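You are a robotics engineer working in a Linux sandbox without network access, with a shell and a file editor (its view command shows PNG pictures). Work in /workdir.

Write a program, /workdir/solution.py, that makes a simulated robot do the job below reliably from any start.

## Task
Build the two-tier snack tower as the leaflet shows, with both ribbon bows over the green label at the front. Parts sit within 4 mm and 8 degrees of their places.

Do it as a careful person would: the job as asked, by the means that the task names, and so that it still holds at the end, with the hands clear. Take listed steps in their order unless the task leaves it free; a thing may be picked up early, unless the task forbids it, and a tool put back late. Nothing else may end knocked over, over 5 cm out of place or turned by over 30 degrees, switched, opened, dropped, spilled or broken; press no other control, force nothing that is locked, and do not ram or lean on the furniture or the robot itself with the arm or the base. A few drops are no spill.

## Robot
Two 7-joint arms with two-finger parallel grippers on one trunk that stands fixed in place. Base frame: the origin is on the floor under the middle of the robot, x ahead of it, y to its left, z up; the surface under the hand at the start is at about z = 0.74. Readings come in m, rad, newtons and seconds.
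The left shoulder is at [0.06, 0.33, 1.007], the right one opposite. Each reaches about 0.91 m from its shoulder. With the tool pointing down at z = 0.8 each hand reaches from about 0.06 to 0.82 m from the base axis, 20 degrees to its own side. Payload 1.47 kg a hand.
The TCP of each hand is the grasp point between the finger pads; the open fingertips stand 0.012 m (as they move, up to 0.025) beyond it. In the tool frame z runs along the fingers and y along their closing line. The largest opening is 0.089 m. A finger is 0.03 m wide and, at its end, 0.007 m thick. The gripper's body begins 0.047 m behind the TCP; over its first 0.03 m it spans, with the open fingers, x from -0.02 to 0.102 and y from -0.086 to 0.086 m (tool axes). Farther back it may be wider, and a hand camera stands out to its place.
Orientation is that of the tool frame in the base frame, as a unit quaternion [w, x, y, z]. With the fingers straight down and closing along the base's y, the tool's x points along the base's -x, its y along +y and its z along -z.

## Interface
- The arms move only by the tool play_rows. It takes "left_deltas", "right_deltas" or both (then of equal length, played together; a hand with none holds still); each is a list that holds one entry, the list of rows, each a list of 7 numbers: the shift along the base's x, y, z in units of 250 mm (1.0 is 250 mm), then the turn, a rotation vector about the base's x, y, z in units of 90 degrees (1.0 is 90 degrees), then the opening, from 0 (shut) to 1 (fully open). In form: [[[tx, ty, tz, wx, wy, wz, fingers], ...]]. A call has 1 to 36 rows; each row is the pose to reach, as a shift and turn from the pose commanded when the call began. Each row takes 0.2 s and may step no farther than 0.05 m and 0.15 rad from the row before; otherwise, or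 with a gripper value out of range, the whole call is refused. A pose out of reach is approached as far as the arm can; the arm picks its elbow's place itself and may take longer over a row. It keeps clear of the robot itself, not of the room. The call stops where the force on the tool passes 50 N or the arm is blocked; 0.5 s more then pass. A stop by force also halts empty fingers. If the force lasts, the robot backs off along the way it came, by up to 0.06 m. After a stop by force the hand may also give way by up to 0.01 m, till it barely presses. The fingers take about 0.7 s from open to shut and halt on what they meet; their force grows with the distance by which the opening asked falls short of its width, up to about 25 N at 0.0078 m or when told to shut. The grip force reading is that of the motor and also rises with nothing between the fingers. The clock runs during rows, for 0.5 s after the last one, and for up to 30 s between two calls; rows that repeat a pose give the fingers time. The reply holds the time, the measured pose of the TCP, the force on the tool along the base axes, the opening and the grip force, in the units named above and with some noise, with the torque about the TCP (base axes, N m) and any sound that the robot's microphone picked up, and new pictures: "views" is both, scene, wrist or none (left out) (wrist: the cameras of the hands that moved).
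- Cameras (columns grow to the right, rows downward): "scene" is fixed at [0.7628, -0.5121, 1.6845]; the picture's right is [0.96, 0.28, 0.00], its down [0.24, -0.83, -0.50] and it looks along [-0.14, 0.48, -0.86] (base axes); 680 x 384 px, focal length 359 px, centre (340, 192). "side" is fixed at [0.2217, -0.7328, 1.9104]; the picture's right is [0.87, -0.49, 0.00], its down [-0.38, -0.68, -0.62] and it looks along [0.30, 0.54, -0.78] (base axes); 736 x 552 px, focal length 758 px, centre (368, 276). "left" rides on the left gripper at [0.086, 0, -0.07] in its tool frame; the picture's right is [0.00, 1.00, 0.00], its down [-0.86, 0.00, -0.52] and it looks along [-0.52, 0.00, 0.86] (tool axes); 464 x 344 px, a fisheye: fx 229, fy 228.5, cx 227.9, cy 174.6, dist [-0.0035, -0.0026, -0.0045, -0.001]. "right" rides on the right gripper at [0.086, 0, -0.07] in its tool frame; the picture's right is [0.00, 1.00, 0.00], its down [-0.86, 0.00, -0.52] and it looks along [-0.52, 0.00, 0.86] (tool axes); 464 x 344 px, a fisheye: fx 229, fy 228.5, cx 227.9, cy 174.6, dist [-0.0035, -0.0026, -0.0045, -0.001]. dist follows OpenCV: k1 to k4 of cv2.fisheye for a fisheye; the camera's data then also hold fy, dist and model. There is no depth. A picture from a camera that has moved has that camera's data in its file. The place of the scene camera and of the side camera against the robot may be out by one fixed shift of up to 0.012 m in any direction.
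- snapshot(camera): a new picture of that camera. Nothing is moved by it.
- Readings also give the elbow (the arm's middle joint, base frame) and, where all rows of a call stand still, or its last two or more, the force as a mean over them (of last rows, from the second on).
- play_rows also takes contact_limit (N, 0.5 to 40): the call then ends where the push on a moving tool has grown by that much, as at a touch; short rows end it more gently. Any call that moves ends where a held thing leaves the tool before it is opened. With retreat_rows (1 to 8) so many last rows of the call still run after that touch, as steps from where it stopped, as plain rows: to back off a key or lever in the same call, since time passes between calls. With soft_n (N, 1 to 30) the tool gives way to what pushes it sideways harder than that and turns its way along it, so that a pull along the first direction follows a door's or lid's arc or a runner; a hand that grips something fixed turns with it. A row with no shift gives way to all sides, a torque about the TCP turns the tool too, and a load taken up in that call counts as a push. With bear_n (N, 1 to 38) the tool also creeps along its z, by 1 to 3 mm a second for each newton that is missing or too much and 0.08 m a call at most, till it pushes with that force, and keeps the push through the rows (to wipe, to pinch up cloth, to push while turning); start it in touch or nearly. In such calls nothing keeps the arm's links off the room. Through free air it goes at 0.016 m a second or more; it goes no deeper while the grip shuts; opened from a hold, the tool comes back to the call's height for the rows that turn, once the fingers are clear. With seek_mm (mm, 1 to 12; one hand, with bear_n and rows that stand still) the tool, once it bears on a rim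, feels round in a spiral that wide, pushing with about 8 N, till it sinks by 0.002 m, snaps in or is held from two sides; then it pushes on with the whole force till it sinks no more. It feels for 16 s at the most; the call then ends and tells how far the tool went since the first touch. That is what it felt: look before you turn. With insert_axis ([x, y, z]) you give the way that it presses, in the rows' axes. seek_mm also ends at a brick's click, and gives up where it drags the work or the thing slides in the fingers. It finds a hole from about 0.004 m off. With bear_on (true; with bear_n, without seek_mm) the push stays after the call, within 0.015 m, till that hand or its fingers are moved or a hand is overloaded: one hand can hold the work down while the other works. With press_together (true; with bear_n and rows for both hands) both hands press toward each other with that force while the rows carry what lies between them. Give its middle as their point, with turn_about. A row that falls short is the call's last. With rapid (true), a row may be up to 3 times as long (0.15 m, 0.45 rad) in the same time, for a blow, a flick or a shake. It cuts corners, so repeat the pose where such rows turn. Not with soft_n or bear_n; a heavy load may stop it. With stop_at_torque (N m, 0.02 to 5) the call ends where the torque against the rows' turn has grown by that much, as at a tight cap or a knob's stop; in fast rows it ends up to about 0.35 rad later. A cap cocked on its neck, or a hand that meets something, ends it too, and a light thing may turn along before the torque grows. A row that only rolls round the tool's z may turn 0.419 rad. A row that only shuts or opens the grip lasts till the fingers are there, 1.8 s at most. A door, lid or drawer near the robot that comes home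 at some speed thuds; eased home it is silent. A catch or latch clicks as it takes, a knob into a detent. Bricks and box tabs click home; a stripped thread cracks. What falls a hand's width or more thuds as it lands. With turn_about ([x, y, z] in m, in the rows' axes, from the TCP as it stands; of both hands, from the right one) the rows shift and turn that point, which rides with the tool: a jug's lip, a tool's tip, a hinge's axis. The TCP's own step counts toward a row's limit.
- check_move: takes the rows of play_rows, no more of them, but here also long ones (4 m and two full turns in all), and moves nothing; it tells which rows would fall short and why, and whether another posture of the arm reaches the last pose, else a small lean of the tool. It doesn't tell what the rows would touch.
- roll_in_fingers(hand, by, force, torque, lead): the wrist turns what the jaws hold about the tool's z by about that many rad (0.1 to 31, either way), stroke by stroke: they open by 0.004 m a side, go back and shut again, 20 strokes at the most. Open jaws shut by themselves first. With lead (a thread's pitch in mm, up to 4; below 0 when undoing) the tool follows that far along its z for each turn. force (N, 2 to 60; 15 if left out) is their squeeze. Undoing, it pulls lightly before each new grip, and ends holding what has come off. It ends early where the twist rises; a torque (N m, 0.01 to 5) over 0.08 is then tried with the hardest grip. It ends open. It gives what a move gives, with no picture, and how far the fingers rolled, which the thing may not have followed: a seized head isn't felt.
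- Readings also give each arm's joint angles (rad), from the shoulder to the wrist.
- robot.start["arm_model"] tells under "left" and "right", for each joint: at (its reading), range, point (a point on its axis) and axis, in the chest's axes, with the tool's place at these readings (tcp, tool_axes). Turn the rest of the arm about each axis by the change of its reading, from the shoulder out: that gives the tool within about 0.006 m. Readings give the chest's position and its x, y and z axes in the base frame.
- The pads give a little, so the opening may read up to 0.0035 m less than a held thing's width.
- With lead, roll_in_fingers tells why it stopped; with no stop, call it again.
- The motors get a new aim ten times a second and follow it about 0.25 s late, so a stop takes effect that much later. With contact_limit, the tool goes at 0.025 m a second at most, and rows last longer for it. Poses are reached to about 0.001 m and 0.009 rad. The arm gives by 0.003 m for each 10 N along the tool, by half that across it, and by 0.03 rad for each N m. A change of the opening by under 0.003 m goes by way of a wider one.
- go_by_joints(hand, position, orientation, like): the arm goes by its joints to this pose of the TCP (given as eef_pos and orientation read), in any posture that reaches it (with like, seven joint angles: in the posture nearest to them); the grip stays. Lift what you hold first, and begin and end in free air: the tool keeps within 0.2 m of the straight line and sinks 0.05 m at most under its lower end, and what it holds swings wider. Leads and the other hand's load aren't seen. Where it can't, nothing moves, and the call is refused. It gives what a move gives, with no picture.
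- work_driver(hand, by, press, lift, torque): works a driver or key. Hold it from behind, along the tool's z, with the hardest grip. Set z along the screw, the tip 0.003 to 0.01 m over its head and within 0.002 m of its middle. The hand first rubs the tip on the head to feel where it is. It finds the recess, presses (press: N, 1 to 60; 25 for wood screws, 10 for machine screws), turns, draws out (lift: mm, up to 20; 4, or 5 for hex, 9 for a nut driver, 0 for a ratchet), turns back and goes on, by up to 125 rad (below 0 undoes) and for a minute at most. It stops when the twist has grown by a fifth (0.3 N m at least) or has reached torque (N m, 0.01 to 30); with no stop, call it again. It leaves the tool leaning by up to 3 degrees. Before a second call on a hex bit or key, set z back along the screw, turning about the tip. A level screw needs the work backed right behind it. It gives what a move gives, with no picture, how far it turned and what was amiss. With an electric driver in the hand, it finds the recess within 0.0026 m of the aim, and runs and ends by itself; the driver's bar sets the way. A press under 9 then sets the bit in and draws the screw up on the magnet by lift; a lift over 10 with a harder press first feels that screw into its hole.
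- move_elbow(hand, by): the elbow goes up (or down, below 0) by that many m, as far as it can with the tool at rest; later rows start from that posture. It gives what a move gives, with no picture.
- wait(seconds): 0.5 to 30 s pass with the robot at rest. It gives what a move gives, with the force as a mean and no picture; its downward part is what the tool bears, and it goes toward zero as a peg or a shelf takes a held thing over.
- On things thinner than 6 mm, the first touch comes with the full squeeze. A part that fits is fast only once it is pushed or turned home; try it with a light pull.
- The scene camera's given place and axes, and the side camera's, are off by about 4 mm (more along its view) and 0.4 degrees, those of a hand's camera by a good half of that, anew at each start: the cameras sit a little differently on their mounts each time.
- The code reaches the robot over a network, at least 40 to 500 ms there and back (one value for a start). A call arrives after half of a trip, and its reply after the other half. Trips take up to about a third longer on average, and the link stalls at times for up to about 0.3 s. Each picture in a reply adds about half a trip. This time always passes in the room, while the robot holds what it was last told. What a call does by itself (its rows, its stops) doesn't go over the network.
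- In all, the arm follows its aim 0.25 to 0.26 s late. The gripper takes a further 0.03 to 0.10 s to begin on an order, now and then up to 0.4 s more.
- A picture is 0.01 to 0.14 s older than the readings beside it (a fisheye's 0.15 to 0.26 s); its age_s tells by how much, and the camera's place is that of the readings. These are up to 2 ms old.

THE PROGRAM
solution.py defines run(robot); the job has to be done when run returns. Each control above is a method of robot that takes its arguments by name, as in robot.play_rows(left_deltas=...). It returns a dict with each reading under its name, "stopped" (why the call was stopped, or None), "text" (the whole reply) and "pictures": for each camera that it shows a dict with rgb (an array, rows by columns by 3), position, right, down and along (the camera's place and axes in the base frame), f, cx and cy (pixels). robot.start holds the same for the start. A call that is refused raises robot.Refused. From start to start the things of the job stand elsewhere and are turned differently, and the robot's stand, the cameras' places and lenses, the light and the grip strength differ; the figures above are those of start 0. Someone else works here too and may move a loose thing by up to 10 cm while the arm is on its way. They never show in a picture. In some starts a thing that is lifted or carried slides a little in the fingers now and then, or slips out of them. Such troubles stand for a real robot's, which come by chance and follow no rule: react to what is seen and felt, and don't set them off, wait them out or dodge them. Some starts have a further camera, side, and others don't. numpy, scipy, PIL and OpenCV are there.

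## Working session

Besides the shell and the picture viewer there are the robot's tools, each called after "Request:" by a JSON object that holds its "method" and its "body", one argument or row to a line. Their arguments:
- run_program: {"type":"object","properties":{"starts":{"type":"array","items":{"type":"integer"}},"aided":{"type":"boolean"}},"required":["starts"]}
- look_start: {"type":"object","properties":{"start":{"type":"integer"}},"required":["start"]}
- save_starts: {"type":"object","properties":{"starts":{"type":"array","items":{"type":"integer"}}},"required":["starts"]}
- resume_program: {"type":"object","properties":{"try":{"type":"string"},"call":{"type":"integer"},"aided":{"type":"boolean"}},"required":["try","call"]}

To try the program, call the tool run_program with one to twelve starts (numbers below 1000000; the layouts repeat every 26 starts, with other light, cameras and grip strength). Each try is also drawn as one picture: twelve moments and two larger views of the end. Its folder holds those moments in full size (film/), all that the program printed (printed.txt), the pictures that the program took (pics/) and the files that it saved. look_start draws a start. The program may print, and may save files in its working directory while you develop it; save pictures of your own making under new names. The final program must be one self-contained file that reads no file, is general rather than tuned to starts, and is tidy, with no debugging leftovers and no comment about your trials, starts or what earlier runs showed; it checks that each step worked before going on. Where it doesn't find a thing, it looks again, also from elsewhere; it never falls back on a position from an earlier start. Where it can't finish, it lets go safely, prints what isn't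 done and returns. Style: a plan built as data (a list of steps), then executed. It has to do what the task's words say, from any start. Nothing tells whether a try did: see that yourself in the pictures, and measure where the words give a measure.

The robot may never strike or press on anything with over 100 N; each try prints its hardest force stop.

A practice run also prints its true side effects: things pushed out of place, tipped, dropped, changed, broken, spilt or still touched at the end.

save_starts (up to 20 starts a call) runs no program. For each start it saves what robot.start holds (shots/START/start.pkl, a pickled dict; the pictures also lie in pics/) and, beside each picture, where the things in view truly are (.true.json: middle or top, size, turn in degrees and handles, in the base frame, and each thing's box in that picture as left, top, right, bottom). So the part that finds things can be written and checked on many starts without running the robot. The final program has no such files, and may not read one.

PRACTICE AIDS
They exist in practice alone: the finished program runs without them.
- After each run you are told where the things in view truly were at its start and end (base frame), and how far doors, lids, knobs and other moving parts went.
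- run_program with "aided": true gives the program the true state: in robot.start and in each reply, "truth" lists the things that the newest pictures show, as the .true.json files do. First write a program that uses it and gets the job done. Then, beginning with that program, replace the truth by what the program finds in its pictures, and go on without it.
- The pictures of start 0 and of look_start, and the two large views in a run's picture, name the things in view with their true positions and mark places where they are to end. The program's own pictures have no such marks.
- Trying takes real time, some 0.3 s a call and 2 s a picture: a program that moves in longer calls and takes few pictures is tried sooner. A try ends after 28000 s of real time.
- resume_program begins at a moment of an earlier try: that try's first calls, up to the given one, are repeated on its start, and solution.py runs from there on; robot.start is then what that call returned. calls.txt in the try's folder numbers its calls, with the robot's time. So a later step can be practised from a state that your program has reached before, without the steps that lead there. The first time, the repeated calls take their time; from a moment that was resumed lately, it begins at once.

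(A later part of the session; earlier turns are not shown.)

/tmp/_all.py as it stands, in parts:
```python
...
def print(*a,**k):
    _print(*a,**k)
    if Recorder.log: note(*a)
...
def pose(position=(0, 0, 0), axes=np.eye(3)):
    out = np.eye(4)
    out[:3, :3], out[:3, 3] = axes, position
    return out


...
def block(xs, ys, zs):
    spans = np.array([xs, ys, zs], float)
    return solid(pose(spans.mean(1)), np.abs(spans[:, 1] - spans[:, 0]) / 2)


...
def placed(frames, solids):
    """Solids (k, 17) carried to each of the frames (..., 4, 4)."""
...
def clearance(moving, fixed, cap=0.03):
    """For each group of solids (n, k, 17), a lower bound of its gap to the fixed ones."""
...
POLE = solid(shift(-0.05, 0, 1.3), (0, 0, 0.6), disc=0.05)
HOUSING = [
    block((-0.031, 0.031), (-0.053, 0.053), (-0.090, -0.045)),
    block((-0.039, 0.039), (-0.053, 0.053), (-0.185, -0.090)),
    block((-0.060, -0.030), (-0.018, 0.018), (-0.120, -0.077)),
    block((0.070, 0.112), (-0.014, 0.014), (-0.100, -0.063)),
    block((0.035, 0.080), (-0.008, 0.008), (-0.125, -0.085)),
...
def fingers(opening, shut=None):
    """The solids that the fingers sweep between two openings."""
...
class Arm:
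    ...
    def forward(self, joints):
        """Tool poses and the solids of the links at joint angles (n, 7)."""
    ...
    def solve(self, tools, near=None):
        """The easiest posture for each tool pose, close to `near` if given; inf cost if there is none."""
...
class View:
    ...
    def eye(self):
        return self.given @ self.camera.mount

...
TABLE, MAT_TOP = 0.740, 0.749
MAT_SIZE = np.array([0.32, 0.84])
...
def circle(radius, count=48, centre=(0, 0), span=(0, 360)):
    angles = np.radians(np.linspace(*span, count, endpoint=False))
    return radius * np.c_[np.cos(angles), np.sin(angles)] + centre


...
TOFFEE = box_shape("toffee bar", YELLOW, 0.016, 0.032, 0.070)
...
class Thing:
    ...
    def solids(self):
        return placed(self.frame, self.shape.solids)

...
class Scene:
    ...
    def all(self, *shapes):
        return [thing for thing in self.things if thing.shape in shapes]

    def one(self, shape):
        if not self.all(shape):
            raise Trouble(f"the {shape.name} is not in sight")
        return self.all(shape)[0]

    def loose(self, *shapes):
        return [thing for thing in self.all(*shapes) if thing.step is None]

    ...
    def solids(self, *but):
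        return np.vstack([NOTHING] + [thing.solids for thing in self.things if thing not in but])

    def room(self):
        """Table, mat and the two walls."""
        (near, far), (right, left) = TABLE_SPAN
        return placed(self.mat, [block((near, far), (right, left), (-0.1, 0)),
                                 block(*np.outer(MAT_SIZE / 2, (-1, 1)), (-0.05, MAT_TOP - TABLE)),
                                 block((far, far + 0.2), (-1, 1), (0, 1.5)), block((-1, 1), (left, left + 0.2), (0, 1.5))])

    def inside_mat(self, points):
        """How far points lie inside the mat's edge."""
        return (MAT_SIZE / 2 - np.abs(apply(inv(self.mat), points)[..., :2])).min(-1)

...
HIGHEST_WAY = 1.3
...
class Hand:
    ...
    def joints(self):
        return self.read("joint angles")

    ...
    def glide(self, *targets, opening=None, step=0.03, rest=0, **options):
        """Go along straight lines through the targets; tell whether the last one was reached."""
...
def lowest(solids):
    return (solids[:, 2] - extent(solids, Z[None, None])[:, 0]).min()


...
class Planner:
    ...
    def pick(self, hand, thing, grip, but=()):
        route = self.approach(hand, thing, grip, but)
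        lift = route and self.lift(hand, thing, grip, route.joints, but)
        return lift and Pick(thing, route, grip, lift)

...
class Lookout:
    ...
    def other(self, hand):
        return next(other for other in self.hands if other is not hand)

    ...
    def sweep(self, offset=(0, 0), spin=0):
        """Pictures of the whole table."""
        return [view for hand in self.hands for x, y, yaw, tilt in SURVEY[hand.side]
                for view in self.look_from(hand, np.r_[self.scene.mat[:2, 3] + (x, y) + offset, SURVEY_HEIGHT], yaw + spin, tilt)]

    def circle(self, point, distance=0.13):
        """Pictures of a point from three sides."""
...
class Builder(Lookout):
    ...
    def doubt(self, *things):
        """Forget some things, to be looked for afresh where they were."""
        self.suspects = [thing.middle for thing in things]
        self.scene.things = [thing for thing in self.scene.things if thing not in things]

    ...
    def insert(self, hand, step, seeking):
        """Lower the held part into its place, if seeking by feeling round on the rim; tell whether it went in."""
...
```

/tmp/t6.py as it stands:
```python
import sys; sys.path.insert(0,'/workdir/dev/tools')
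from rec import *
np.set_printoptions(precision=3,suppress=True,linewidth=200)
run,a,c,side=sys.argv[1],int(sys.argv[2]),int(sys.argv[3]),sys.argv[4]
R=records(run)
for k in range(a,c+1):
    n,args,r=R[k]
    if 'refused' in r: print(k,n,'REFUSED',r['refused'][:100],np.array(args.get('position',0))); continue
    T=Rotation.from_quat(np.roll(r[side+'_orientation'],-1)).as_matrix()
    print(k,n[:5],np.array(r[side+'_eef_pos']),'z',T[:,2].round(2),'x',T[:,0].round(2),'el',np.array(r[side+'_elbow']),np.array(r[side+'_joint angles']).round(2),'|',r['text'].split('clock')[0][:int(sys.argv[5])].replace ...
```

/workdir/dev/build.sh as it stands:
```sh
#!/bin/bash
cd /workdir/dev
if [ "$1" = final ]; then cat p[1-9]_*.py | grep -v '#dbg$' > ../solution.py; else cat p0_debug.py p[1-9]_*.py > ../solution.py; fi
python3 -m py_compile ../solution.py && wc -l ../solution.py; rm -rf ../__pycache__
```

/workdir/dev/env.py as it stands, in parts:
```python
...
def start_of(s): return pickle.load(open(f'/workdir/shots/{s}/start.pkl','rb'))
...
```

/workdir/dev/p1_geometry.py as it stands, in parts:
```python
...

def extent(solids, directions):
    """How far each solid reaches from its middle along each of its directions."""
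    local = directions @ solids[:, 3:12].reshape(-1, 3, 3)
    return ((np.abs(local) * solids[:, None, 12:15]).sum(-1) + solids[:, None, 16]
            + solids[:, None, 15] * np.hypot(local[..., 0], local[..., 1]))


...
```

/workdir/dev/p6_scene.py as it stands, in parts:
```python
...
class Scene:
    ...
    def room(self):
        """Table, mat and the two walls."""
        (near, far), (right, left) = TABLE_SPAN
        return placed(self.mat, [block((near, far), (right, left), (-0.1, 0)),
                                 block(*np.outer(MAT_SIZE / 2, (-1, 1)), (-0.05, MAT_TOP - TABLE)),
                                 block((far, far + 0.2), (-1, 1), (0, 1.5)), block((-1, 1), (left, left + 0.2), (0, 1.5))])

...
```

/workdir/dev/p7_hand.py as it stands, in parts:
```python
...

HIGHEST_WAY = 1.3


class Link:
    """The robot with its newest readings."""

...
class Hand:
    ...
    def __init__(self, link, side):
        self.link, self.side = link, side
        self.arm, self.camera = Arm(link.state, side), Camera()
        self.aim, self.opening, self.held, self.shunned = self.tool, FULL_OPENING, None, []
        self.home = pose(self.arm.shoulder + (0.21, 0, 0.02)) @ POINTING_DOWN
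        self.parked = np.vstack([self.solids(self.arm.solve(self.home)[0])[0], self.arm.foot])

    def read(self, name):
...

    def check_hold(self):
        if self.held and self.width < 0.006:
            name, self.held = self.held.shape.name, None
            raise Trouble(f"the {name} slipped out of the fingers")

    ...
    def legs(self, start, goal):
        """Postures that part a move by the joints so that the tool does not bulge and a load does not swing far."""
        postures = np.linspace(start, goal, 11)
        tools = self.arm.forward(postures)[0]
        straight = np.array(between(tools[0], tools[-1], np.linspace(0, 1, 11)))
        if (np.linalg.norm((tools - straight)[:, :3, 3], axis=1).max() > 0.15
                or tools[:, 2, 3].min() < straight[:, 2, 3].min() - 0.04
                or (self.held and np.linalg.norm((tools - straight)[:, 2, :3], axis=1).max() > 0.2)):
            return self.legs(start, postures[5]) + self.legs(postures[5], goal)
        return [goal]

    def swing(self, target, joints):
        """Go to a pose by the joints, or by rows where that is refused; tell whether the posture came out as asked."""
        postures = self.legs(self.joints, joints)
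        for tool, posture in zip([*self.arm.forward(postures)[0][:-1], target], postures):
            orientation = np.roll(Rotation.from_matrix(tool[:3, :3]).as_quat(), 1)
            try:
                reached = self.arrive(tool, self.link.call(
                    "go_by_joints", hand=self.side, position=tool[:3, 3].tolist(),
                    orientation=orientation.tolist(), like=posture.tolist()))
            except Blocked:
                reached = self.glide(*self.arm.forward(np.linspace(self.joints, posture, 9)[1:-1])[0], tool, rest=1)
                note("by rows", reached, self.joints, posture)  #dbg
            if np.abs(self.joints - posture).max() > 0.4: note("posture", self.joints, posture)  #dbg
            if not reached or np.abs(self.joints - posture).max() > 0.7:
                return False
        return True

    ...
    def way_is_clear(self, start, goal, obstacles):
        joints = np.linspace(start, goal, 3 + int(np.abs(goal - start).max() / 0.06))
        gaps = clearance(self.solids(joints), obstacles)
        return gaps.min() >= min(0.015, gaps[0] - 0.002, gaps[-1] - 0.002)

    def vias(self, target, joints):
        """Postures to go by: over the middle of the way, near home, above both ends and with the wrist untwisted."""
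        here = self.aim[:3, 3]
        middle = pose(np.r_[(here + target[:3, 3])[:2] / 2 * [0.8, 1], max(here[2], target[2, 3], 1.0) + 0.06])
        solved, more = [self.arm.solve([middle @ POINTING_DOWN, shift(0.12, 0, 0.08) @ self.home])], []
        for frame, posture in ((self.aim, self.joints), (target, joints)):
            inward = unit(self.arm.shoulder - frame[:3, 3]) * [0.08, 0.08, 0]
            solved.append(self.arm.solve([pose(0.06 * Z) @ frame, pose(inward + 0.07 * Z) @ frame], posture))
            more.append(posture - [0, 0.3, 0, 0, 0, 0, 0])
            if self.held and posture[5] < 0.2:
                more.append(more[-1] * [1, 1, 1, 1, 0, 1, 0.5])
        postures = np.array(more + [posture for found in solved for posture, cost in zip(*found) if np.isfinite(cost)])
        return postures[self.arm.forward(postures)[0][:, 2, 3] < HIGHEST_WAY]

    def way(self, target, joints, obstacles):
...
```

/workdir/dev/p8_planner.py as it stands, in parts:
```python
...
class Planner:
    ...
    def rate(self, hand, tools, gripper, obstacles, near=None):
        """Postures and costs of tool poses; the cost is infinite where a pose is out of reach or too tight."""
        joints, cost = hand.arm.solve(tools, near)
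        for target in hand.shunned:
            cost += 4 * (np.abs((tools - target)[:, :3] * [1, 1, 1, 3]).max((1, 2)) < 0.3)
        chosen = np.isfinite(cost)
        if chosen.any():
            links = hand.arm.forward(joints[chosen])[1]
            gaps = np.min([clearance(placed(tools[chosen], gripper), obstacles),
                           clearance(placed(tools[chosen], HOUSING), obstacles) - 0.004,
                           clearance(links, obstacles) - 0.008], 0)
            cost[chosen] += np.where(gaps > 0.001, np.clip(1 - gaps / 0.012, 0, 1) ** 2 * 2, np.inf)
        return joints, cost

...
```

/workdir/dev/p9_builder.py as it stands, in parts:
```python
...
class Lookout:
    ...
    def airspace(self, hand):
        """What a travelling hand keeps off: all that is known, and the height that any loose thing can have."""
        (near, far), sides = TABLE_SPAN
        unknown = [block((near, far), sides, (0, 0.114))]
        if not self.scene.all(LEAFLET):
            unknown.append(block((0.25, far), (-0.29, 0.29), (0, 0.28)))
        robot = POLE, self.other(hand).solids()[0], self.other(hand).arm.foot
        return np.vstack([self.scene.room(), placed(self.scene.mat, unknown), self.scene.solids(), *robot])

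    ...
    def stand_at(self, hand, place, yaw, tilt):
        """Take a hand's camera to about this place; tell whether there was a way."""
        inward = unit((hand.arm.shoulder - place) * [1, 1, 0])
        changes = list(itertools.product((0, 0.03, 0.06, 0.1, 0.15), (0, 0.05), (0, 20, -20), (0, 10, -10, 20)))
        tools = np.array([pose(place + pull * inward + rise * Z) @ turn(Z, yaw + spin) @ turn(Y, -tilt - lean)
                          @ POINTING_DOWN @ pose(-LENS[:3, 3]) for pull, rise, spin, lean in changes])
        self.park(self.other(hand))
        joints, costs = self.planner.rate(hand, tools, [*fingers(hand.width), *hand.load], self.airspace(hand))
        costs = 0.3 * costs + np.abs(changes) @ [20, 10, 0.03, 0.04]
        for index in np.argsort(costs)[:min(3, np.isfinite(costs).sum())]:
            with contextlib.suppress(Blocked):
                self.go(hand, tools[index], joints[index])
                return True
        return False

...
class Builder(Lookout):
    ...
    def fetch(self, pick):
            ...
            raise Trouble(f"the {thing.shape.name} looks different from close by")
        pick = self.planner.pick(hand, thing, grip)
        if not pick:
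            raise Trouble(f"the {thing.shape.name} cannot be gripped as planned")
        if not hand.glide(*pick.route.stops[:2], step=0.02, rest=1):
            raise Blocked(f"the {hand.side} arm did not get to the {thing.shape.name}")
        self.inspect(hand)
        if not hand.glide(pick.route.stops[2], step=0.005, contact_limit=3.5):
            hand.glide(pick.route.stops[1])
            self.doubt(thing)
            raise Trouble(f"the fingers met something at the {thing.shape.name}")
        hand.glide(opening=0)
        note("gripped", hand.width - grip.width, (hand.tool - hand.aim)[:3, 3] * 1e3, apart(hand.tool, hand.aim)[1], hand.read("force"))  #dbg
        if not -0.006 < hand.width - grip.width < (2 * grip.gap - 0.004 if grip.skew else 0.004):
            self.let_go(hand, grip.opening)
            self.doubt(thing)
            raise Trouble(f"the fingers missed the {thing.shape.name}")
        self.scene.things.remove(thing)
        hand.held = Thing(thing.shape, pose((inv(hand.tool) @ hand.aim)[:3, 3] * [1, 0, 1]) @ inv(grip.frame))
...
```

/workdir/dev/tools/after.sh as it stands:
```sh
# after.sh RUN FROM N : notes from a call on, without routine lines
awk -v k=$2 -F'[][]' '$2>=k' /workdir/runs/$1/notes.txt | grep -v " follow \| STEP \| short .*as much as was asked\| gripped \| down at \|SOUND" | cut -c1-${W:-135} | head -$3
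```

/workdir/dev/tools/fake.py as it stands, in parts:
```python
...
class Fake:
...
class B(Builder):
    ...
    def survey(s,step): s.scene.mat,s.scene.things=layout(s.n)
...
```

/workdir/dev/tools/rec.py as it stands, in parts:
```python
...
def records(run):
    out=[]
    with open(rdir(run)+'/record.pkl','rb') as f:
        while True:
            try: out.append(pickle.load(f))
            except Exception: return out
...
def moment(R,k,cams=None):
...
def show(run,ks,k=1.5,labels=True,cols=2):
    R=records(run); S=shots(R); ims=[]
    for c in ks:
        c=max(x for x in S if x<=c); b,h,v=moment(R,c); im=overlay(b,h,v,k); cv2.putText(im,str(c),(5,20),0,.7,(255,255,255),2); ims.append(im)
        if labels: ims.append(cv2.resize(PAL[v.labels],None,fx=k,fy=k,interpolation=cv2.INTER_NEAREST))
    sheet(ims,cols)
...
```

```bash
cd /workdir/dev; python3 - <<'EOF'
import sys; sys.path.insert(0,'tools'); from ed import *
sub('p1','''def extent(solids, directions):''','''def grown(solids, margin):
    return solids + margin * np.eye(17)[16]


def extent(solids, directions):''')
sub('p7','''HIGHEST_WAY = 1.3
''','''HIGHEST_WAY = 1.3

# The robot halts an arm that comes about this near to the other one.
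ARMS_APART = 0.045
''')
sub('p7','''        self.parked = np.vstack([self.solids(self.arm.solve(self.home)[0])[0], self.arm.foot])
''','''        self.parked = self.bulk(self.arm.solve(self.home)[0], 0.005)
''')
sub('p7','''    def check_hold(self):''','''    def bulk(self, joints, spare):
        """What the other arm keeps off, if it leaves some room to spare."""
        return grown(np.vstack([self.solids(joints)[0], self.arm.foot]), ARMS_APART - spare)

    def shuns(self, tools, nearness):
        """For each tool pose, how many of the poses near it the arm did not get to."""
        return sum((np.abs((tools - target)[:, :3] * [1, 1, 1, 3]).max((1, 2)) < nearness for target in self.shunned),
                   np.zeros(len(tools)))

    def check_hold(self):''')
sub('p7','''                reached = self.glide(*self.arm.forward(np.linspace(self.joints, posture, 9)[1:-1])[0], tool, rest=1)
''','''                reached = self.creep(tool, posture)
''')
sub('p7','''    def swing(self, target, joints):''','''    def creep(self, target, joints):
        """Follow a move by the joints in short rows, for as long as the elbow keeps to it; tell whether that was to the end."""
        postures = np.linspace(self.joints, joints, 2 + int(np.abs(joints - self.joints).max() / 0.25))[1:]
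        for tool, posture in zip([*self.arm.forward(postures)[0][:-1], target], postures):
            if not self.glide(tool, rest=1) or np.linalg.norm(np.diff(self.solids([posture, self.joints])[:, 1, :3], axis=0)) > 0.07:
                self.shunned.append(target)
                return False
        return True

    def swing(self, target, joints):''')
sub('p7','''        gaps = clearance(self.solids(joints), obstacles)
        return gaps.min() >= min(0.015, gaps[0] - 0.002, gaps[-1] - 0.002)
''','''        solids = self.solids(joints)
        return all(gaps.min() >= min(0.015, gaps[0] - 0.002, gaps[-1] - 0.002)
                   for gaps in (clearance(solids, obstacles), clearance(solids[:, 2:], [self.arm.foot])))
''')
sub('p7','''        return postures[self.arm.forward(postures)[0][:, 2, 3] < HIGHEST_WAY]
''','''        tools = self.arm.forward(postures)[0]
        return postures[(tools[:, 2, 3] < HIGHEST_WAY) & (self.shuns(tools, 0.03) == 0)]
''')
sub('p8','''        for target in hand.shunned:
            cost += 4 * (np.abs((tools - target)[:, :3] * [1, 1, 1, 3]).max((1, 2)) < 0.3)
''','''        cost += 4 * hand.shuns(tools, 0.3)
''')
sub('p8','''                           clearance(placed(tools[chosen], HOUSING), obstacles) - 0.004,
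''','''                           clearance(placed(tools[chosen], HOUSING), obstacles) - 0.004,
                           clearance(placed(tools[chosen], [*gripper, *HOUSING]), [hand.arm.foot]) - 0.02,
''')
sub('p9','''        robot = POLE, self.other(hand).solids()[0], self.other(hand).arm.foot
''','''        robot = POLE, self.other(hand).bulk(None, 0.015)
''')
sub('p9','''itertools.product((0, 0.03, 0.06, 0.1, 0.15), (0, 0.05)''','''itertools.product((0, 0.03, 0.06, 0.1, 0.15, -0.06), (0, 0.05)''')
EOF
./build.sh; cat tools/runfake.sh; sed -n 1,200p tools/fake.py | cut -c1-200 | head -90
```

```text
2373 ../solution.py
export OMP_NUM_THREADS=1 OPENBLAS_NUM_THREADS=1; T=/workdir/dev/tools/fake.py; (timeout 560 python3 $T -q $(seq 0 2 25) > /tmp/o1 2>&1 &  timeout 560 python3 $T -q $(seq 1 2 25) > /tmp/o2 2>&1; wait); cat /tmp/o1 /tmp/o2 | awk '/^==/{print; n=0; next} /Not done/{next} {if(n++<3) print substr($0,1,150)}'
"""Planner test: kinematic stand-in robot, perception replaced by the truth."""
import sys,time,traceback; sys.path.insert(0,'/workdir/dev')
from env import *
import env
def layout(s):
    r=room_of(s)
    hp=[t for t in truth_of(s) if 'hoop' in t['name']][0]['centre']; r=np.array([hp[0]+.04-.004,hp[1]+.33,0])
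    st=start_of(s); V=[View(P(p),Camera()) for k,p in st['pictures'].items() if k in('scene','side')]
    out=[Thing(sh,f) for sh,f in true_frames(s,V)]
    for t in out:
        if t.frame[2,2]<.7 and (t.frame[:3,2]*[1,1,0])@(t.middle-r)<0: t.frame=t.frame@shift(z=t.shape.size[2])@turn(X,180)
    b=[t for t in truth_of(s) if 'base' in t['name']][0]
    out.append(Thing(BASE,shift(*b['centre'][:2],MAT_TOP)@turn(Z,b['yaw']+90)))
    M=pose(r)
    out+=[Thing(TIER,M@shift(.074,-.19,MAT_TOP)),Thing(LARGE_HOOP,M@shift(-.026,-.33,MAT_TOP)),Thing(SMALL_HOOP,M@shift(-.021,-.33,MAT_TOP)),
          Thing(TOPPER,M@shift(.119,-.343,.785)),Thing(STAND,M@shift(.119,-.343,MAT_TOP)),Thing(LEAFLET,M@shift(.18,pickle.load(open("/workdir/dev/tools/leaf.pkl","rb"))[s],TABLE))]
    return M@shift(z=TABLE),out
class Fake:
    class Refused(Exception): pass
    def __init__(s,st):
        s.start=dict(st); s.st={k:v for k,v in st.items() if k!='pictures'}; s.arm={h:Arm(st,h) for h in('left','right')}; s.w=0.03; s.st['stopped']=None; s.floor=None
    def put(s,h,T,q):
        s.st={**s.st,f'{h}_eef_pos':T[:3,3],f'{h}_orientation':np.roll(Rotation.from_matrix(T[:3,:3]).as_quat(),1),f'{h}_joint angles':q}
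    def go_by_joints(s,hand,position,orientation,like):
        if s.st[f'{hand}_gripper_width']==s.w and like[5]*s.st[f'{hand}_joint angles'][5]<0: s.cross=getattr(s,'cross',0)+1
        s.st['clock']+=1+np.abs(np.array(like)-s.st[f'{hand}_joint angles']).max()
        s.put(hand,pose(position,Rotation.from_quat(np.roll(orientation,-1)).as_matrix()),np.array(like)); return s.st
    def play_rows(s,**a):
        h='left' if 'left_deltas' in a else 'right'; T0=tool_of(s.st,h); rows=np.array(a[f'{h}_deltas'][0]); s.st['clock']+=.5+.2*len(rows)
        for r in rows:
            if not np.any(r[:6]): continue
            T=pose(T0[:3,3]+r[:3]*.25,Rotation.from_rotvec(r[3:6]*np.pi/2).as_matrix()@T0[:3,:3])
            (q,),(c,)=s.arm[h].solve(T,s.st[f'{h}_joint angles'])
            if not np.isfinite(c): print('   UNREACHED',h,T[:3,3]); break
            s.put(h,T,q)
        s.st={**s.st,f'{h}_gripper_width':rows[-1,6]*.089 or s.w}; return {**s.st,'stopped':'touch'} if a.get('contact_limit')==2 else s.st
    def snapshot(s,**a): return s.st
class B(Builder):
    def check_tower(s,step): pass
    def survey(s,step): s.scene.mat,s.scene.things=layout(s.n)
    def look(s,hand): return None
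    def inspect(s,hand): return None
    def track(s,*a): return True
    def measure(s,*a): return 0
    def find_label(s):
        frame=s.scene.one(BASE).frame; place=apply(frame,(-.24,0,.27))
        if not s.look_from(min(s.hands,key=lambda h:np.linalg.norm(h.arm.shoulder-place)),place,0,30+15*frame[0,0]): print('   NOLABELVIEW')
    def refresh(s,*p): pass
    def doubt(s,*p): pass
    def fetch(s,pick): s.link.robot.w=pick.grip.width; s.picks+=1; return super().fetch(pick)
env.lettering=lambda *a:0; Scene.orient=lambda *a:None; Scene.follow=lambda *a:True
if __name__=='__main__':
    quiet='-q' in sys.argv
    if quiet:
        def note_(*a):
            if a[0] in('refused','short') and 'touch' not in map(str,a): note(*a)
        env.note=note_
    for n in [int(a) for a in sys.argv[1:] if a!='-q']:
        t0=time.process_time(); b=B(Fake(start_of(n))); b.n=n; b.picks=0
        try: left=b.build(); b.withdraw()
        except Exception: traceback.print_exc(); left=['crash']
        print(f'== {n}: left {len(left)} picks {b.picks} x{getattr(b.link.robot,"cross",0)} cpu {time.process_time()-t0:.0f} clock {b.link.state["clock"]:.0f}',flush=True)
```

```bash
cd /workdir/dev; python3 - <<'EOF'
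import sys; sys.path.insert(0,'tools'); from ed import *
sub('p8','''[hand.arm.foot]) - 0.02,''','''[hand.arm.foot], 0.05) - 0.02,''')
EOF
./build.sh; bash tools/runfake.sh | paste - - | cut -c1-150
```

```text
2373 ../solution.py
== 0: left 0 picks 18 x0 cpu 15 clock 433	== 2: left 0 picks 18 x0 cpu 16 clock 446
== 4: left 0 picks 25 x1 cpu 27 clock 704	== 6: left 0 picks 20 x0 cpu 20 clock 520
== 8: left 0 picks 22 x0 cpu 23 clock 601	== 10: left 0 picks 20 x1 cpu 18 clock 522
== 12: left 0 picks 18 x0 cpu 15 clock 390	== 14: left 0 picks 20 x0 cpu 16 clock 507
== 16: left 0 picks 19 x0 cpu 15 clock 465	== 18: left 0 picks 20 x0 cpu 17 clock 509
== 20: left 0 picks 18 x0 cpu 15 clock 427	== 22: left 0 picks 21 x0 cpu 19 clock 544
== 24: left 0 picks 22 x0 cpu 26 clock 593	== 1: left 0 picks 18 x0 cpu 16 clock 402
== 3: left 0 picks 25 x0 cpu 30 clock 712	== 5: left 0 picks 20 x0 cpu 14 clock 499
== 7: left 0 picks 19 x0 cpu 17 clock 463	== 9: left 0 picks 21 x1 cpu 18 clock 524
== 11: left 0 picks 21 x0 cpu 17 clock 515	== 13: left 0 picks 23 x1 cpu 23 clock 629
== 15: left 0 picks 20 x0 cpu 18 clock 483	== 17: left 0 picks 18 x0 cpu 15 clock 424
== 19: left 0 picks 22 x1 cpu 21 clock 578	== 21: left 0 picks 20 x0 cpu 18 clock 497
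== 23: left 0 picks 20 x0 cpu 16 clock 495	== 25: left 0 picks 22 x1 cpu 20 clock 574
```

```bash
cd /workdir/dev; cat > tools/t9.py <<'EOF'
import sys; sys.path.insert(0,'/workdir/dev/tools')
from fake import *
np.set_printoptions(precision=2,suppress=True,linewidth=200)
env.note=lambda *a:None
for n in map(int,sys.argv[1:]):
    b=B(Fake(start_of(n))); b.n=n; b.survey(None)
    b.look=lambda h:(h.side,h.joints,h.tool)
    v=b.sweep(); print(n,'sweep',len(v),'flipped',sum(q[5]<0 for _,q,_ in v))
    for x in (0.25,0.32,0.4,0.5,0.7,0.9):
        row=[]
        for y in (-.5,-.33,-.2,0,.2,.33,.5):
            t=time.time(); v=b.circle(np.array([x,y,.76])); row.append(f"{len(v)}/{sum(q[5]<0 for _,q,_ in v)}")
        print(x,*row)
EOF
timeout 500 python3 tools/t9.py 3 0 2>&1 | tail -20
```

```text
3 sweep 10 flipped 0
0.25 2/2 2/0 2/0 3/1 2/0 2/0 1/1
0.32 2/0 2/0 2/0 3/1 2/0 2/0 2/0
0.4 3/1 3/1 3/1 3/1 3/1 3/1 3/2
0.5 3/1 3/1 3/1 3/1 3/1 3/1 2/0
0.7 3/1 3/1 3/1 3/0 3/1 3/1 2/1
0.9 3/0 3/0 3/0 3/0 3/0 3/0 2/0
0 sweep 10 flipped 0
0.25 2/2 2/0 2/0 3/1 2/0 2/0 2/1
0.32 2/0 2/0 2/0 3/1 2/0 2/0 2/1
0.4 3/1 3/1 3/1 3/1 3/1 3/1 3/2
0.5 3/1 3/1 3/1 3/1 3/1 3/1 3/1
0.7 3/1 3/1 3/1 3/0 3/1 3/1 3/1
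0.9 3/0 3/0 3/0 3/0 3/0 3/0 3/0
```

```bash
cd /workdir/dev; python3 - <<'EOF'
import sys; sys.path.insert(0,'tools'); from ed import *
sub('p9','''(0, 10, -10, 20)))''','''(0, 10, -10, 20, -20)))''')
sub('p9','''        costs = 0.3 * costs + np.abs(changes) @ [20, 10, 0.03, 0.04]''','''        costs = 0.3 * costs + (joints[:, 5] < 0) + np.abs(changes) @ [20, 10, 0.03, 0.04]''')
EOF
./build.sh; timeout 500 python3 tools/t9.py 3 2>&1 | tail -20; grep -n "fingers met" -B14 ../runs/023_start108/notes.txt | cut -d- -f2- | cut -c1-190 | tail -32
```

```text
2373 ../solution.py
3 sweep 10 flipped 0
0.25 2/0 2/0 2/0 3/0 2/0 2/0 1/0
0.32 2/0 2/0 2/0 3/0 2/0 2/0 2/0
0.4 3/0 3/0 3/0 3/0 3/0 3/0 3/0
0.5 3/0 3/0 3/0 3/0 3/0 3/0 3/0
0.7 3/0 3/0 3/0 3/0 3/0 3/0 2/0
0.9 3/0 3/0 3/0 3/0 3/0 3/0 2/0
[495] down at [1.68 0.23 0.52]
[499] track toffee bar [1.48 0.45 0.  ] 0.112 1 36
[499] STEP put a toffee bar at the front of the upper tier 845
[499] fetch right toffee bar [0.3643 0.0429 0.748 ] slant 30 0.032 0.007 0.985
[503] track toffee bar [ 0.13 -0.6   0.  ] 0.0119 1 60
[505] gone toffee bar [0.3645 0.0423 0.748 ] 0 3301 0.0667 60
[505] Trouble, put a toffee bar at the front of the upper tier: the toffee bar is not where it was.
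[515] gone toffee bar [0.3645 0.0423 0.748 ] 0 3000 0.171 234
[515] follow upper tier [-0.38 -0.05 -0.11] 0.165 0.957 254
[515] search toffee bar resting [0.4218 0.0551 0.748 ] -4.11e-13 2.83 0.71
[515] STEP put a toffee bar at the front of the upper tier 876
[515] fetch left toffee bar [0.4218 0.0551 0.748 ] slant 45 0.032 0.007 1.86
[519] track toffee bar [-0.27 -0.39  0.  ] 0.0928 0.972 36
[522] short left [0.0003 0.0037 0.0038] stopped in row 8 (left hand): the force on the tool changed by as much as was asked; the c [-0.8  0.1 -0.4]
288:[523] Trouble, put a toffee bar at the front of the upper tier: the fingers met something at the toffee bar.
[533] follow upper tier [-0.1  -0.21  0.  ] 0.301 0.962 133
[533] search toffee bar resting [0.422  0.0551 0.748 ] 2.22e-16 2.86 0.72
[533] flip toffee bar [0.422  0.0551 0.748 ] -16.2
[533] STEP put a toffee bar at the front of the upper tier 909
[533] fetch left toffee bar [0.422  0.0551 0.748 ] slant 45 0.032 0.007 1.91
[537] track toffee bar [-0.23 -0.23  0.  ] 0.0809 1 36
[540] short left [0.0006 0.0047 0.0037] stopped in row 8 (left hand): the force on the tool changed by as much as was asked; the c [-0.8  0.3  1.2]
296:[541] Trouble, put a toffee bar at the front of the upper tier: the fingers met something at the toffee bar.
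```

```bash
cd /workdir/dev; bash tools/after.sh 023_start108 541 14 | cut -c1-170; python3 /tmp/t6.py 023_start108 520 523 left 10 | cut -c1-200; python3 - <<'EOF'
import sys; sys.path.insert(0,'/workdir/dev/tools')
from rec import *
R=records('023_start108')
b,h,v=moment(R,521)
print(b.scene.mat[:3,3],MAT_SIZE)
t=[t for t in b.scene.loose(TOFFEE)][0]; print(t.frame.round(3), b.scene.inside_mat(t.middle))
tool=pose(R[522][2]['left_eef_pos'],Rotation.from_quat(np.roll(R[522][2]['left_orientation'],-1)).as_matrix())
S=placed(tool,fingers(R[522][2]['left_gripper_width']))
print(lowest(S),[round(clearance(S[None],[r])[0],4) for r in b.scene.room()], clearance(S[None],t.solids), clearance(placed(tool,HOUSING)[None],b.scene.solids()), clearance(h.solids(np.array([R[522][2]['left_joint angles']])),b.scene.solids(t)))
print(R[522][2]['text'][:400])
show('023_start108',[519,521],labels=False)
EOF
```

```text
[541] Trouble, put a toffee bar at the front of the upper tier: the fingers met something at the toffee bar.
[550] search toffee bar resting [0.422 0.055 0.748] -1.6e-14 2.88 0.74
[550] flip toffee bar [0.422 0.055 0.748] -17.1
[550] fetch left toffee bar [0.422 0.055 0.748] slant 45 0.032 0.004 1.23
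[554] track toffee bar [0.   0.17 0.  ] 0.135 1 36
[560] set down [0.3629 0.0424 0.74  ] [-0.  0.  1.] 45
[564] measure toffee bar [-0.4095  0.1078  1.0076] 0.116 0.966 29
[570] track toffee bar [ 2.01 -1.43  0.  ] 0.167 0.933 60
[570] fetch right toffee bar [0.3649 0.041  0.775 ] slant 8.54e-07 0.032 0.007 1.08e-06
[574] track toffee bar [-0.06  1.38  0.  ] 0.0101 0.85 60
[582] measure toffee bar [-0.83  0.81  0.38] 0.176 0.975 40
[586] INSERT put a toffee bar at the front of the upper tier [ 0.38  0.25 -0.34] 0.327 [-0.9 -0.1  0.9]
[590] track toffee bar [-0.56  0.   -0.15] 0.329 0.761 46
[590] fetch right small hoop [ 0.587  -0.2893  0.762 ] slant 15 0.058 0.008 2.38
520 play_ [0.433 0.106 0.799] z [-0.13 -0.7  -0.7 ] x [-0.14 -0.69  0.71] el [0.161 0.197 1.254] [ 1.19  0.48 -1.02  2.35  1.4   1.23 -2.56] | 
521 play_ [0.433 0.106 0.799] z [-0.14 -0.7  -0.71] x [-0.14 -0.69  0.71] el [0.159 0.201 1.253] [ 1.19  0.48 -1.02  2.35  1.4   1.23 -2.56] | 
522 play_ [0.427 0.086 0.776] z [-0.13 -0.7  -0.7 ] x [-0.14 -0.69  0.71] el [0.167 0.183 1.24 ] [ 1.18  0.54 -0.94  2.34  1.49  1.21 -2.59] | 
523 play_ [0.431 0.107 0.795] z [-0.13 -0.7  -0.71] x [-0.14 -0.69  0.71] el [0.162 0.2   1.254] [ 1.18  0.48 -1.    2.35  1.4   1.22 -2.57] | 
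[0.6179 0.0424 0.74  ] [0.32 0.84]
[[-0.    -0.981  0.195  0.415]
 [-0.     0.195  0.981  0.02 ]
 [-1.     0.    -0.     0.748]
 [ 0.     0.     0.     1.   ]] -0.03628962789654236
0.7484467738003514 [np.float64(0.0084), np.float64(0.0016), np.float64(0.03), np.float64(0.03)] [0.0067] [0.0281] [0.0118]
clock: 890.8
left_eef_pos: [0.4275, 0.0864, 0.7759]
left_orientation: [-0.296, -0.587, 0.712, -0.246]
left_force: [-0.8, 0.1, -0.4]
left_torque: [-0.04, 0.01, 0.04]
left_gripper_width: 0.0462
left_grip_force: 0.0
left_joint angles: [1.182, 0.538, -0.942, 2.339, 1.487, 1.211, -2.594]
left_elbow: [0.1667, 0.1833, 1.2404]
right_eef_pos: [0.2699, -0.3299, 1.0271]
right_orientation: [0.0, 1.0, -0.001, 
```

View /tmp/v/a.png

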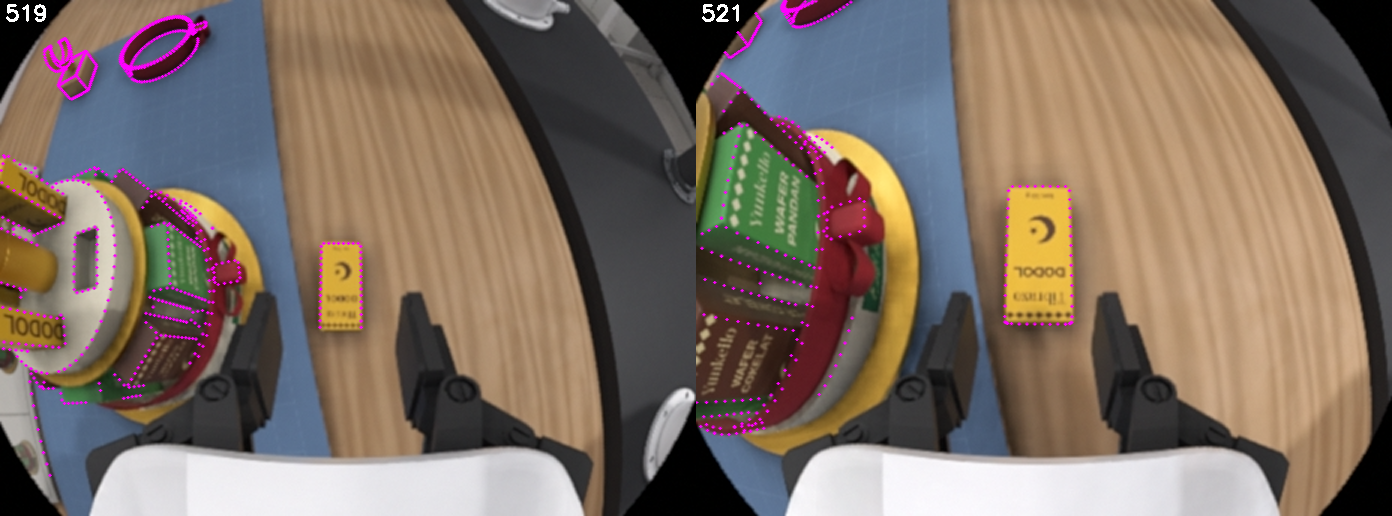

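```bash
cd /workdir/dev; python3 - <<'EOF'
import sys; sys.path.insert(0,'tools'); from ed import *
sub('p6','''block(*np.outer(MAT_SIZE / 2, (-1, 1)), (-0.05, MAT_TOP - TABLE)),''','''block(*np.outer(MAT_SIZE / 2 + 0.003, (-1, 1)), (-0.05, MAT_TOP - TABLE)),''')
sub('p9','''            hand.glide(pick.route.stops[1])
            self.doubt(thing)
''','''            hand.shunned.append(pick.route.stops[2])
            hand.glide(pick.route.stops[1])
            self.doubt(thing)
''')
EOF
./build.sh; grep -n "cannot be gripped" -B7 ../runs/023_start107/notes.txt | cut -d- -f2- | grep -v "STEP\|follow" | cut -c1-170; bash tools/after.sh 023_start107 326 12 | cut -c1-170; bash tools/after.sh 023_start107 505 6 | cut -c1-170;  grep "fetch" ../runs/023_start107/notes.txt | cut -c1-70 | paste - -
```

```text
2374 ../solution.py
[255] short right [ 0.0001 -0.0001  0.0022] stopped in row 11 (right hand): the force on the tool changed by as much as was asked; the [-0.3 -0.3  0. ]
[255] INSERT put a brown pack at the back right of the base [ 0.0076 -0.6597 -0.651 ] 0.404 [-0.3 -0.3  0. ]
[258] track brown pack [ 0.38 -0.03  0.04] 0.266 0.956 45
[258] fetch right brown pack [0.3837 0.2397 0.759 ] slant 45 0.022 0.007 1.73
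[262] track brown pack [0.55 0.4  0.  ] 0.9 0.714 56
146:[262] Trouble, put a brown pack at the back left of the base: the brown pack cannot be gripped as planned.
-
[322] gone toffee bar [0.4558 0.0094 0.784 ] 587 1014 0.209 234
[322] search brown pack resting [0.3926 0.0005 0.759 ] 2.22e-16 2.59 0.68
[322] search toffee bar resting [0.4281 0.0117 0.7739] 0.676 2.95 0.9
[322] fetch left brown pack [0.7797 0.4491 0.759 ] slant 8.54e-07 0.022 0.007 2.69
[326] track brown pack [0.28 0.37 0.  ] 0.0623 0.72 50
173:[326] Trouble, put a brown pack at the back left of the base: the brown pack cannot be gripped as planned.
[326] track brown pack [0.28 0.37 0.  ] 0.0623 0.72 50
[328] short left [ 0.0019 -0.0073 -0.0032] None [ 2.4 -7.  -3.3]
[333] fetch left brown pack [0.8357 0.2617 0.759 ] slant 15 0.022 0.007 0.636
[336] track brown pack [ 0.43 -0.05  0.  ] 0.446 0.891 46
[338] gone brown pack [0.8361 0.2613 0.759 ] 0 6401 0.0652 46
[338] Trouble, put a brown pack at the back left of the base: the brown pack is not where it was.
[346] gone brown pack [0.8361 0.2613 0.759 ] 0 4286 0.146 233
[346] search brown pack resting [0.8407 0.1968 0.759 ] 2.22e-16 2.84 0.63
[346] fetch left brown pack [0.8407 0.1968 0.759 ] slant 15 0.022 0.007 0.637
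[349] track brown pack [ 0.0052 -0.0247  0.    ] 0.457 0.5 46
[355] set down [0.3944 0.1146 0.759 ] [0. 1. 0.] 15
[357] measure brown pack [-0.52  0.55 -0.31] 0.628 0.97 33
[510] track brown pack [-6.26 -1.66  0.  ] 1.55 0.464 69
[516] refused it found no way there; nothing moved
[517] short right [0.0081 0.0147 0.006 ] None [ 0.8 -0.6  0.9]
[517] by rows False [ 0.27 -1.3  -0.03  2.77 -2.94 -1.04  2.78] [-0.03 -1.31 -0.05  2.79 -2.84 -1.15  2.5 ]
[518] refused it found no way there; nothing moved
[519] short right [0.0064 0.0114 0.0052] None [-0.4 -0.1 -0.8]
[37] fetch right card column [ 0.4924 -0.2291  0.796 ] slant 1.21e-06 	[58] fetch left green pack [0.6111 0.2835 0.795 ] slant 15 0.038 0.007
[78] fetch right green pack [ 0.7484 -0.0498  0.795 ] slant 15 0.022 0	[99] fetch left green pack [0.6431 0.2033 0.795 ] slant 1.71e-06 0.038
[134] fetch left green pack [0.8331 0.2181 0.759 ] slant 15 0.022 0.00	[166] fetch left green pack [0.3608 0.0921 0.759 ] slant 30 0.022 0.00
[193] fetch right green pack [0.3597 0.0911 0.786 ] slant 0 0.022 0.00	[212] fetch left brown pack [0.6932 0.2056 0.795 ] slant 0 0.022 0.007
[239] fetch right brown pack [0.3595 0.0905 0.786 ] slant 8.54e-07 0.0	[258] fetch right brown pack [0.3837 0.2397 0.759 ] slant 45 0.022 0.0
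[272] fetch right brown pack [0.3843 0.2409 0.759 ] slant 0 0.022 0.00	[300] fetch right brown pack [ 0.3596 -0.0831  0.759 ] slant 30 0.022 
[322] fetch left brown pack [0.7797 0.4491 0.759 ] slant 8.54e-07 0.02	[333] fetch left brown pack [0.8357 0.2617 0.759 ] slant 15 0.022 0.00
[346] fetch left brown pack [0.8407 0.1968 0.759 ] slant 15 0.022 0.00	[372] fetch left brown pack [0.3944 0.1613 0.759 ] slant 30 0.022 0.00
[404] fetch right brown pack [0.3243 0.1261 0.786 ] slant 8.54e-07 0.0	[422] fetch right brown pack [0.3893 0.1045 0.751 ] slant 45 0.038 0.0
[444] fetch right brown pack [ 0.3938 -0.1542  0.786 ] slant 1.21e-06 	[463] fetch left brown pack [0.7799 0.4495 0.759 ] slant 15 0.022 0.00
[490] fetch left brown pack [0.3944 0.1608 0.759 ] slant 30 0.022 0.00	[530] fetch left brown pack [ 0.3532 -0.1561  0.786 ] slant 8.54e-07 0
[565] fetch left brown pack [ 0.3673 -0.0443  0.759 ] slant 1.21e-06 0	[598] fetch right brown pack [0.3603 0.1247 0.759 ] slant 15 0.022 0.0
[641] fetch left brown pack [ 0.3253 -0.1538  0.759 ] slant 45 0.022 0	[670] fetch right brown pack [0.3593 0.1262 0.786 ] slant 0 0.022 0.00
[689] fetch right large hoop [ 0.5789 -0.3787  0.762 ] slant 15 0.058 	[707] fetch right upper tier [ 0.6872 -0.2386  0.799 ] slant 0 0.026 0
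[727] fetch right toffee bar [0.5108 0.1052 0.784 ] slant 1.21e-06 0.0	[748] fetch right toffee bar [0.5311 0.2646 0.784 ] slant 30 0.032 0.0
[769] fetch left toffee bar [0.592  0.1925 0.784 ] slant 8.54e-07 0.03	[789] fetch left toffee bar [ 0.4141 -0.024   0.748 ] slant 45 0.032 0
[808] fetch right toffee bar [0.395  0.0553 0.775 ] slant 0 0.032 0.00	[828] fetch right small hoop [ 0.584  -0.3783  0.762 ] slant 15 0.058 
[848] fetch right crescent topper [ 0.7323 -0.3909  0.8016] slant 3.73	
```

```bash
cd /workdir/dev; python3 /tmp/t6.py 023_start107 322 331 left 60 | cut -c1-220; python3 - <<'EOF'
import sys; sys.path.insert(0,'/workdir/dev/tools')
from rec import *
R=records('023_start107')
b,h,v=moment(R,326)
print(b.scene.mat[:3,3])
for k in range(323,331):
    r=R[k][2]; q=np.array([r['left_joint angles']]); S=h.solids(q)[0]
    print(k,R[k][0],np.round(r['left_force'],1),[round(clearance(S[None],[x],0.1)[0],3) for x in b.scene.room()],np.argmin([clearance(s[None,None],b.scene.room()[3:],0.2)[0] for s in S]),round(clearance(S[None],b.scene.solids(),0.1)[0],3))
EOF
bash tools/after.sh 023_start107 496 30 | grep -v "refused\|by rows\|short" | cut -c1-150
```

```text
322 play_ [0.27  0.33  1.027] z [ 0.  0. -1.] x [1. 0. 0.] el [-0.155  0.333  1.216] [ 0.   -0.97 -0.    2.6  -0.    1.51  0.  ] | 
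323 go_by [0.27  0.33  1.027] z [ 0.  0. -1.] x [1. 0. 0.] el [-0.155  0.333  1.216] [ 0.   -0.97 -0.    2.6  -0.    1.52  0.  ] | 
324 go_by [0.75  0.419 0.897] z [-0.  0. -1.] x [0.18 0.98 0.  ] el [0.328 0.361 1.135] [-0.11  0.95 -0.04  0.82  0.03  1.37  1.25] | 
325 play_ [0.75  0.419 0.897] z [ 0.  0. -1.] x [0.18 0.98 0.  ] el [0.328 0.361 1.135] [-0.11  0.95 -0.04  0.82  0.03  1.37  1.25] | 
326 play_ [0.75  0.419 0.897] z [ 0.  0. -1.] x [0.18 0.98 0.  ] el [0.328 0.361 1.135] [-0.11  0.95 -0.04  0.82  0.03  1.37  1.25] | 
327 go_by [0.671 0.558 0.953] z [ 0.54  0.09 -0.84] x [0.83 0.14 0.54] el [0.198 0.361 1.269] [-0.12  0.32 -0.26  1.91  0.49  0.4  -0.59] | 
328 play_ [0.673 0.55  0.951] z [ 0.54  0.08 -0.84] x [0.83 0.13 0.54] el [0.199 0.359 1.27 ] [-0.1   0.32 -0.26  1.91  0.48  0.39 -0.57] | 
329 play_ [0.673 0.55  0.95 ] z [ 0.54  0.08 -0.84] x [0.83 0.13 0.54] el [0.199 0.359 1.27 ] [-0.1   0.32 -0.26  1.91  0.48  0.39 -0.57] | 
330 go_by [0.64  0.425 0.949] z [ 0.7   0.12 -0.71] x [0.7  0.11 0.71] el [0.164 0.251 1.276] [ 1.04  0.35 -1.13  2.18  1.47  0.15 -1.18] | 
331 play_ [0.64  0.426 0.949] z [ 0.7   0.12 -0.71] x [0.7  0.11 0.71] el [0.164 0.251 1.276] [ 1.04  0.35 -1.13  2.18  1.47  0.15 -1.18] | 
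[ 0.6144 -0.0494  0.74  ]
323 go_by_joints [0.4 0.  0.2] [np.float64(0.1), np.float64(0.1), np.float64(0.1), np.float64(0.1)] 0 0.1
324 go_by_joints [ 0.1  0.6 -0.4] [np.float64(0.1), np.float64(0.1), np.float64(0.1), np.float64(0.088)] 8 0.095
325 play_rows [0.3 1.  0.1] [np.float64(0.1), np.float64(0.1), np.float64(0.1), np.float64(0.089)] 8 0.095
326 play_rows [ 0.   0.3 -0.3] [np.float64(0.1), np.float64(0.1), np.float64(0.1), np.float64(0.089)] 8 0.095
327 go_by_joints [-0.2  0.  -0.5] [np.float64(0.1), np.float64(0.1), np.float64(0.1), np.float64(0.002)] 13 0.1
328 play_rows [ 2.4 -7.  -3.3] [np.float64(0.1), np.float64(0.1), np.float64(0.1), np.float64(0.009)] 13 0.1
329 play_rows [ 2.3 -6.4 -2.6] [np.float64(0.1), np.float64(0.1), np.float64(0.1), np.float64(0.009)] 13 0.1
330 go_by_joints [-1.1 -0.5  0.6] [np.float64(0.1), np.float64(0.1), np.float64(0.1), np.float64(0.1)] 13 0.1
[499] set down [ 0.3244 -0.1544  0.74  ] [-0. -0.  1.] 60
[502] measure brown pack [0.62 0.86 4.93] 3.34 1 11
[502] set down [ 0.3594 -0.1544  0.74  ] [0. 0. 1.] 56.7
[504] measure brown pack [0.53 0.18 0.13] 0.0323 1 11
[510] track brown pack [-6.26 -1.66  0.  ] 1.55 0.464 69
[530] fetch left brown pack [ 0.3532 -0.1561  0.786 ] slant 8.54e-07 0.022 0.007 4.29e-05
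[534] track brown pack [-3.92 -1.11  0.  ] 2.04 0.942 69
[542] measure brown pack [-0.7654 -0.4473  1.1261] 1.16 0.93 43
[546] INSERT put a brown pack at the front right of the base [ 0.771   0.4127 -0.9017] 0.357 [-0.9 -0.1  0.3]
[549] track brown pack [ 0.73  0.1  -0.05] 0.498 0.795 44
[549] drag left brown pack [0.3926 0.0005 0.759 ] slant 8.54e-07 [-0.05 -0.09  0.  ] 0.00805
[555] bear   [-0.6  0.   0. ]
```

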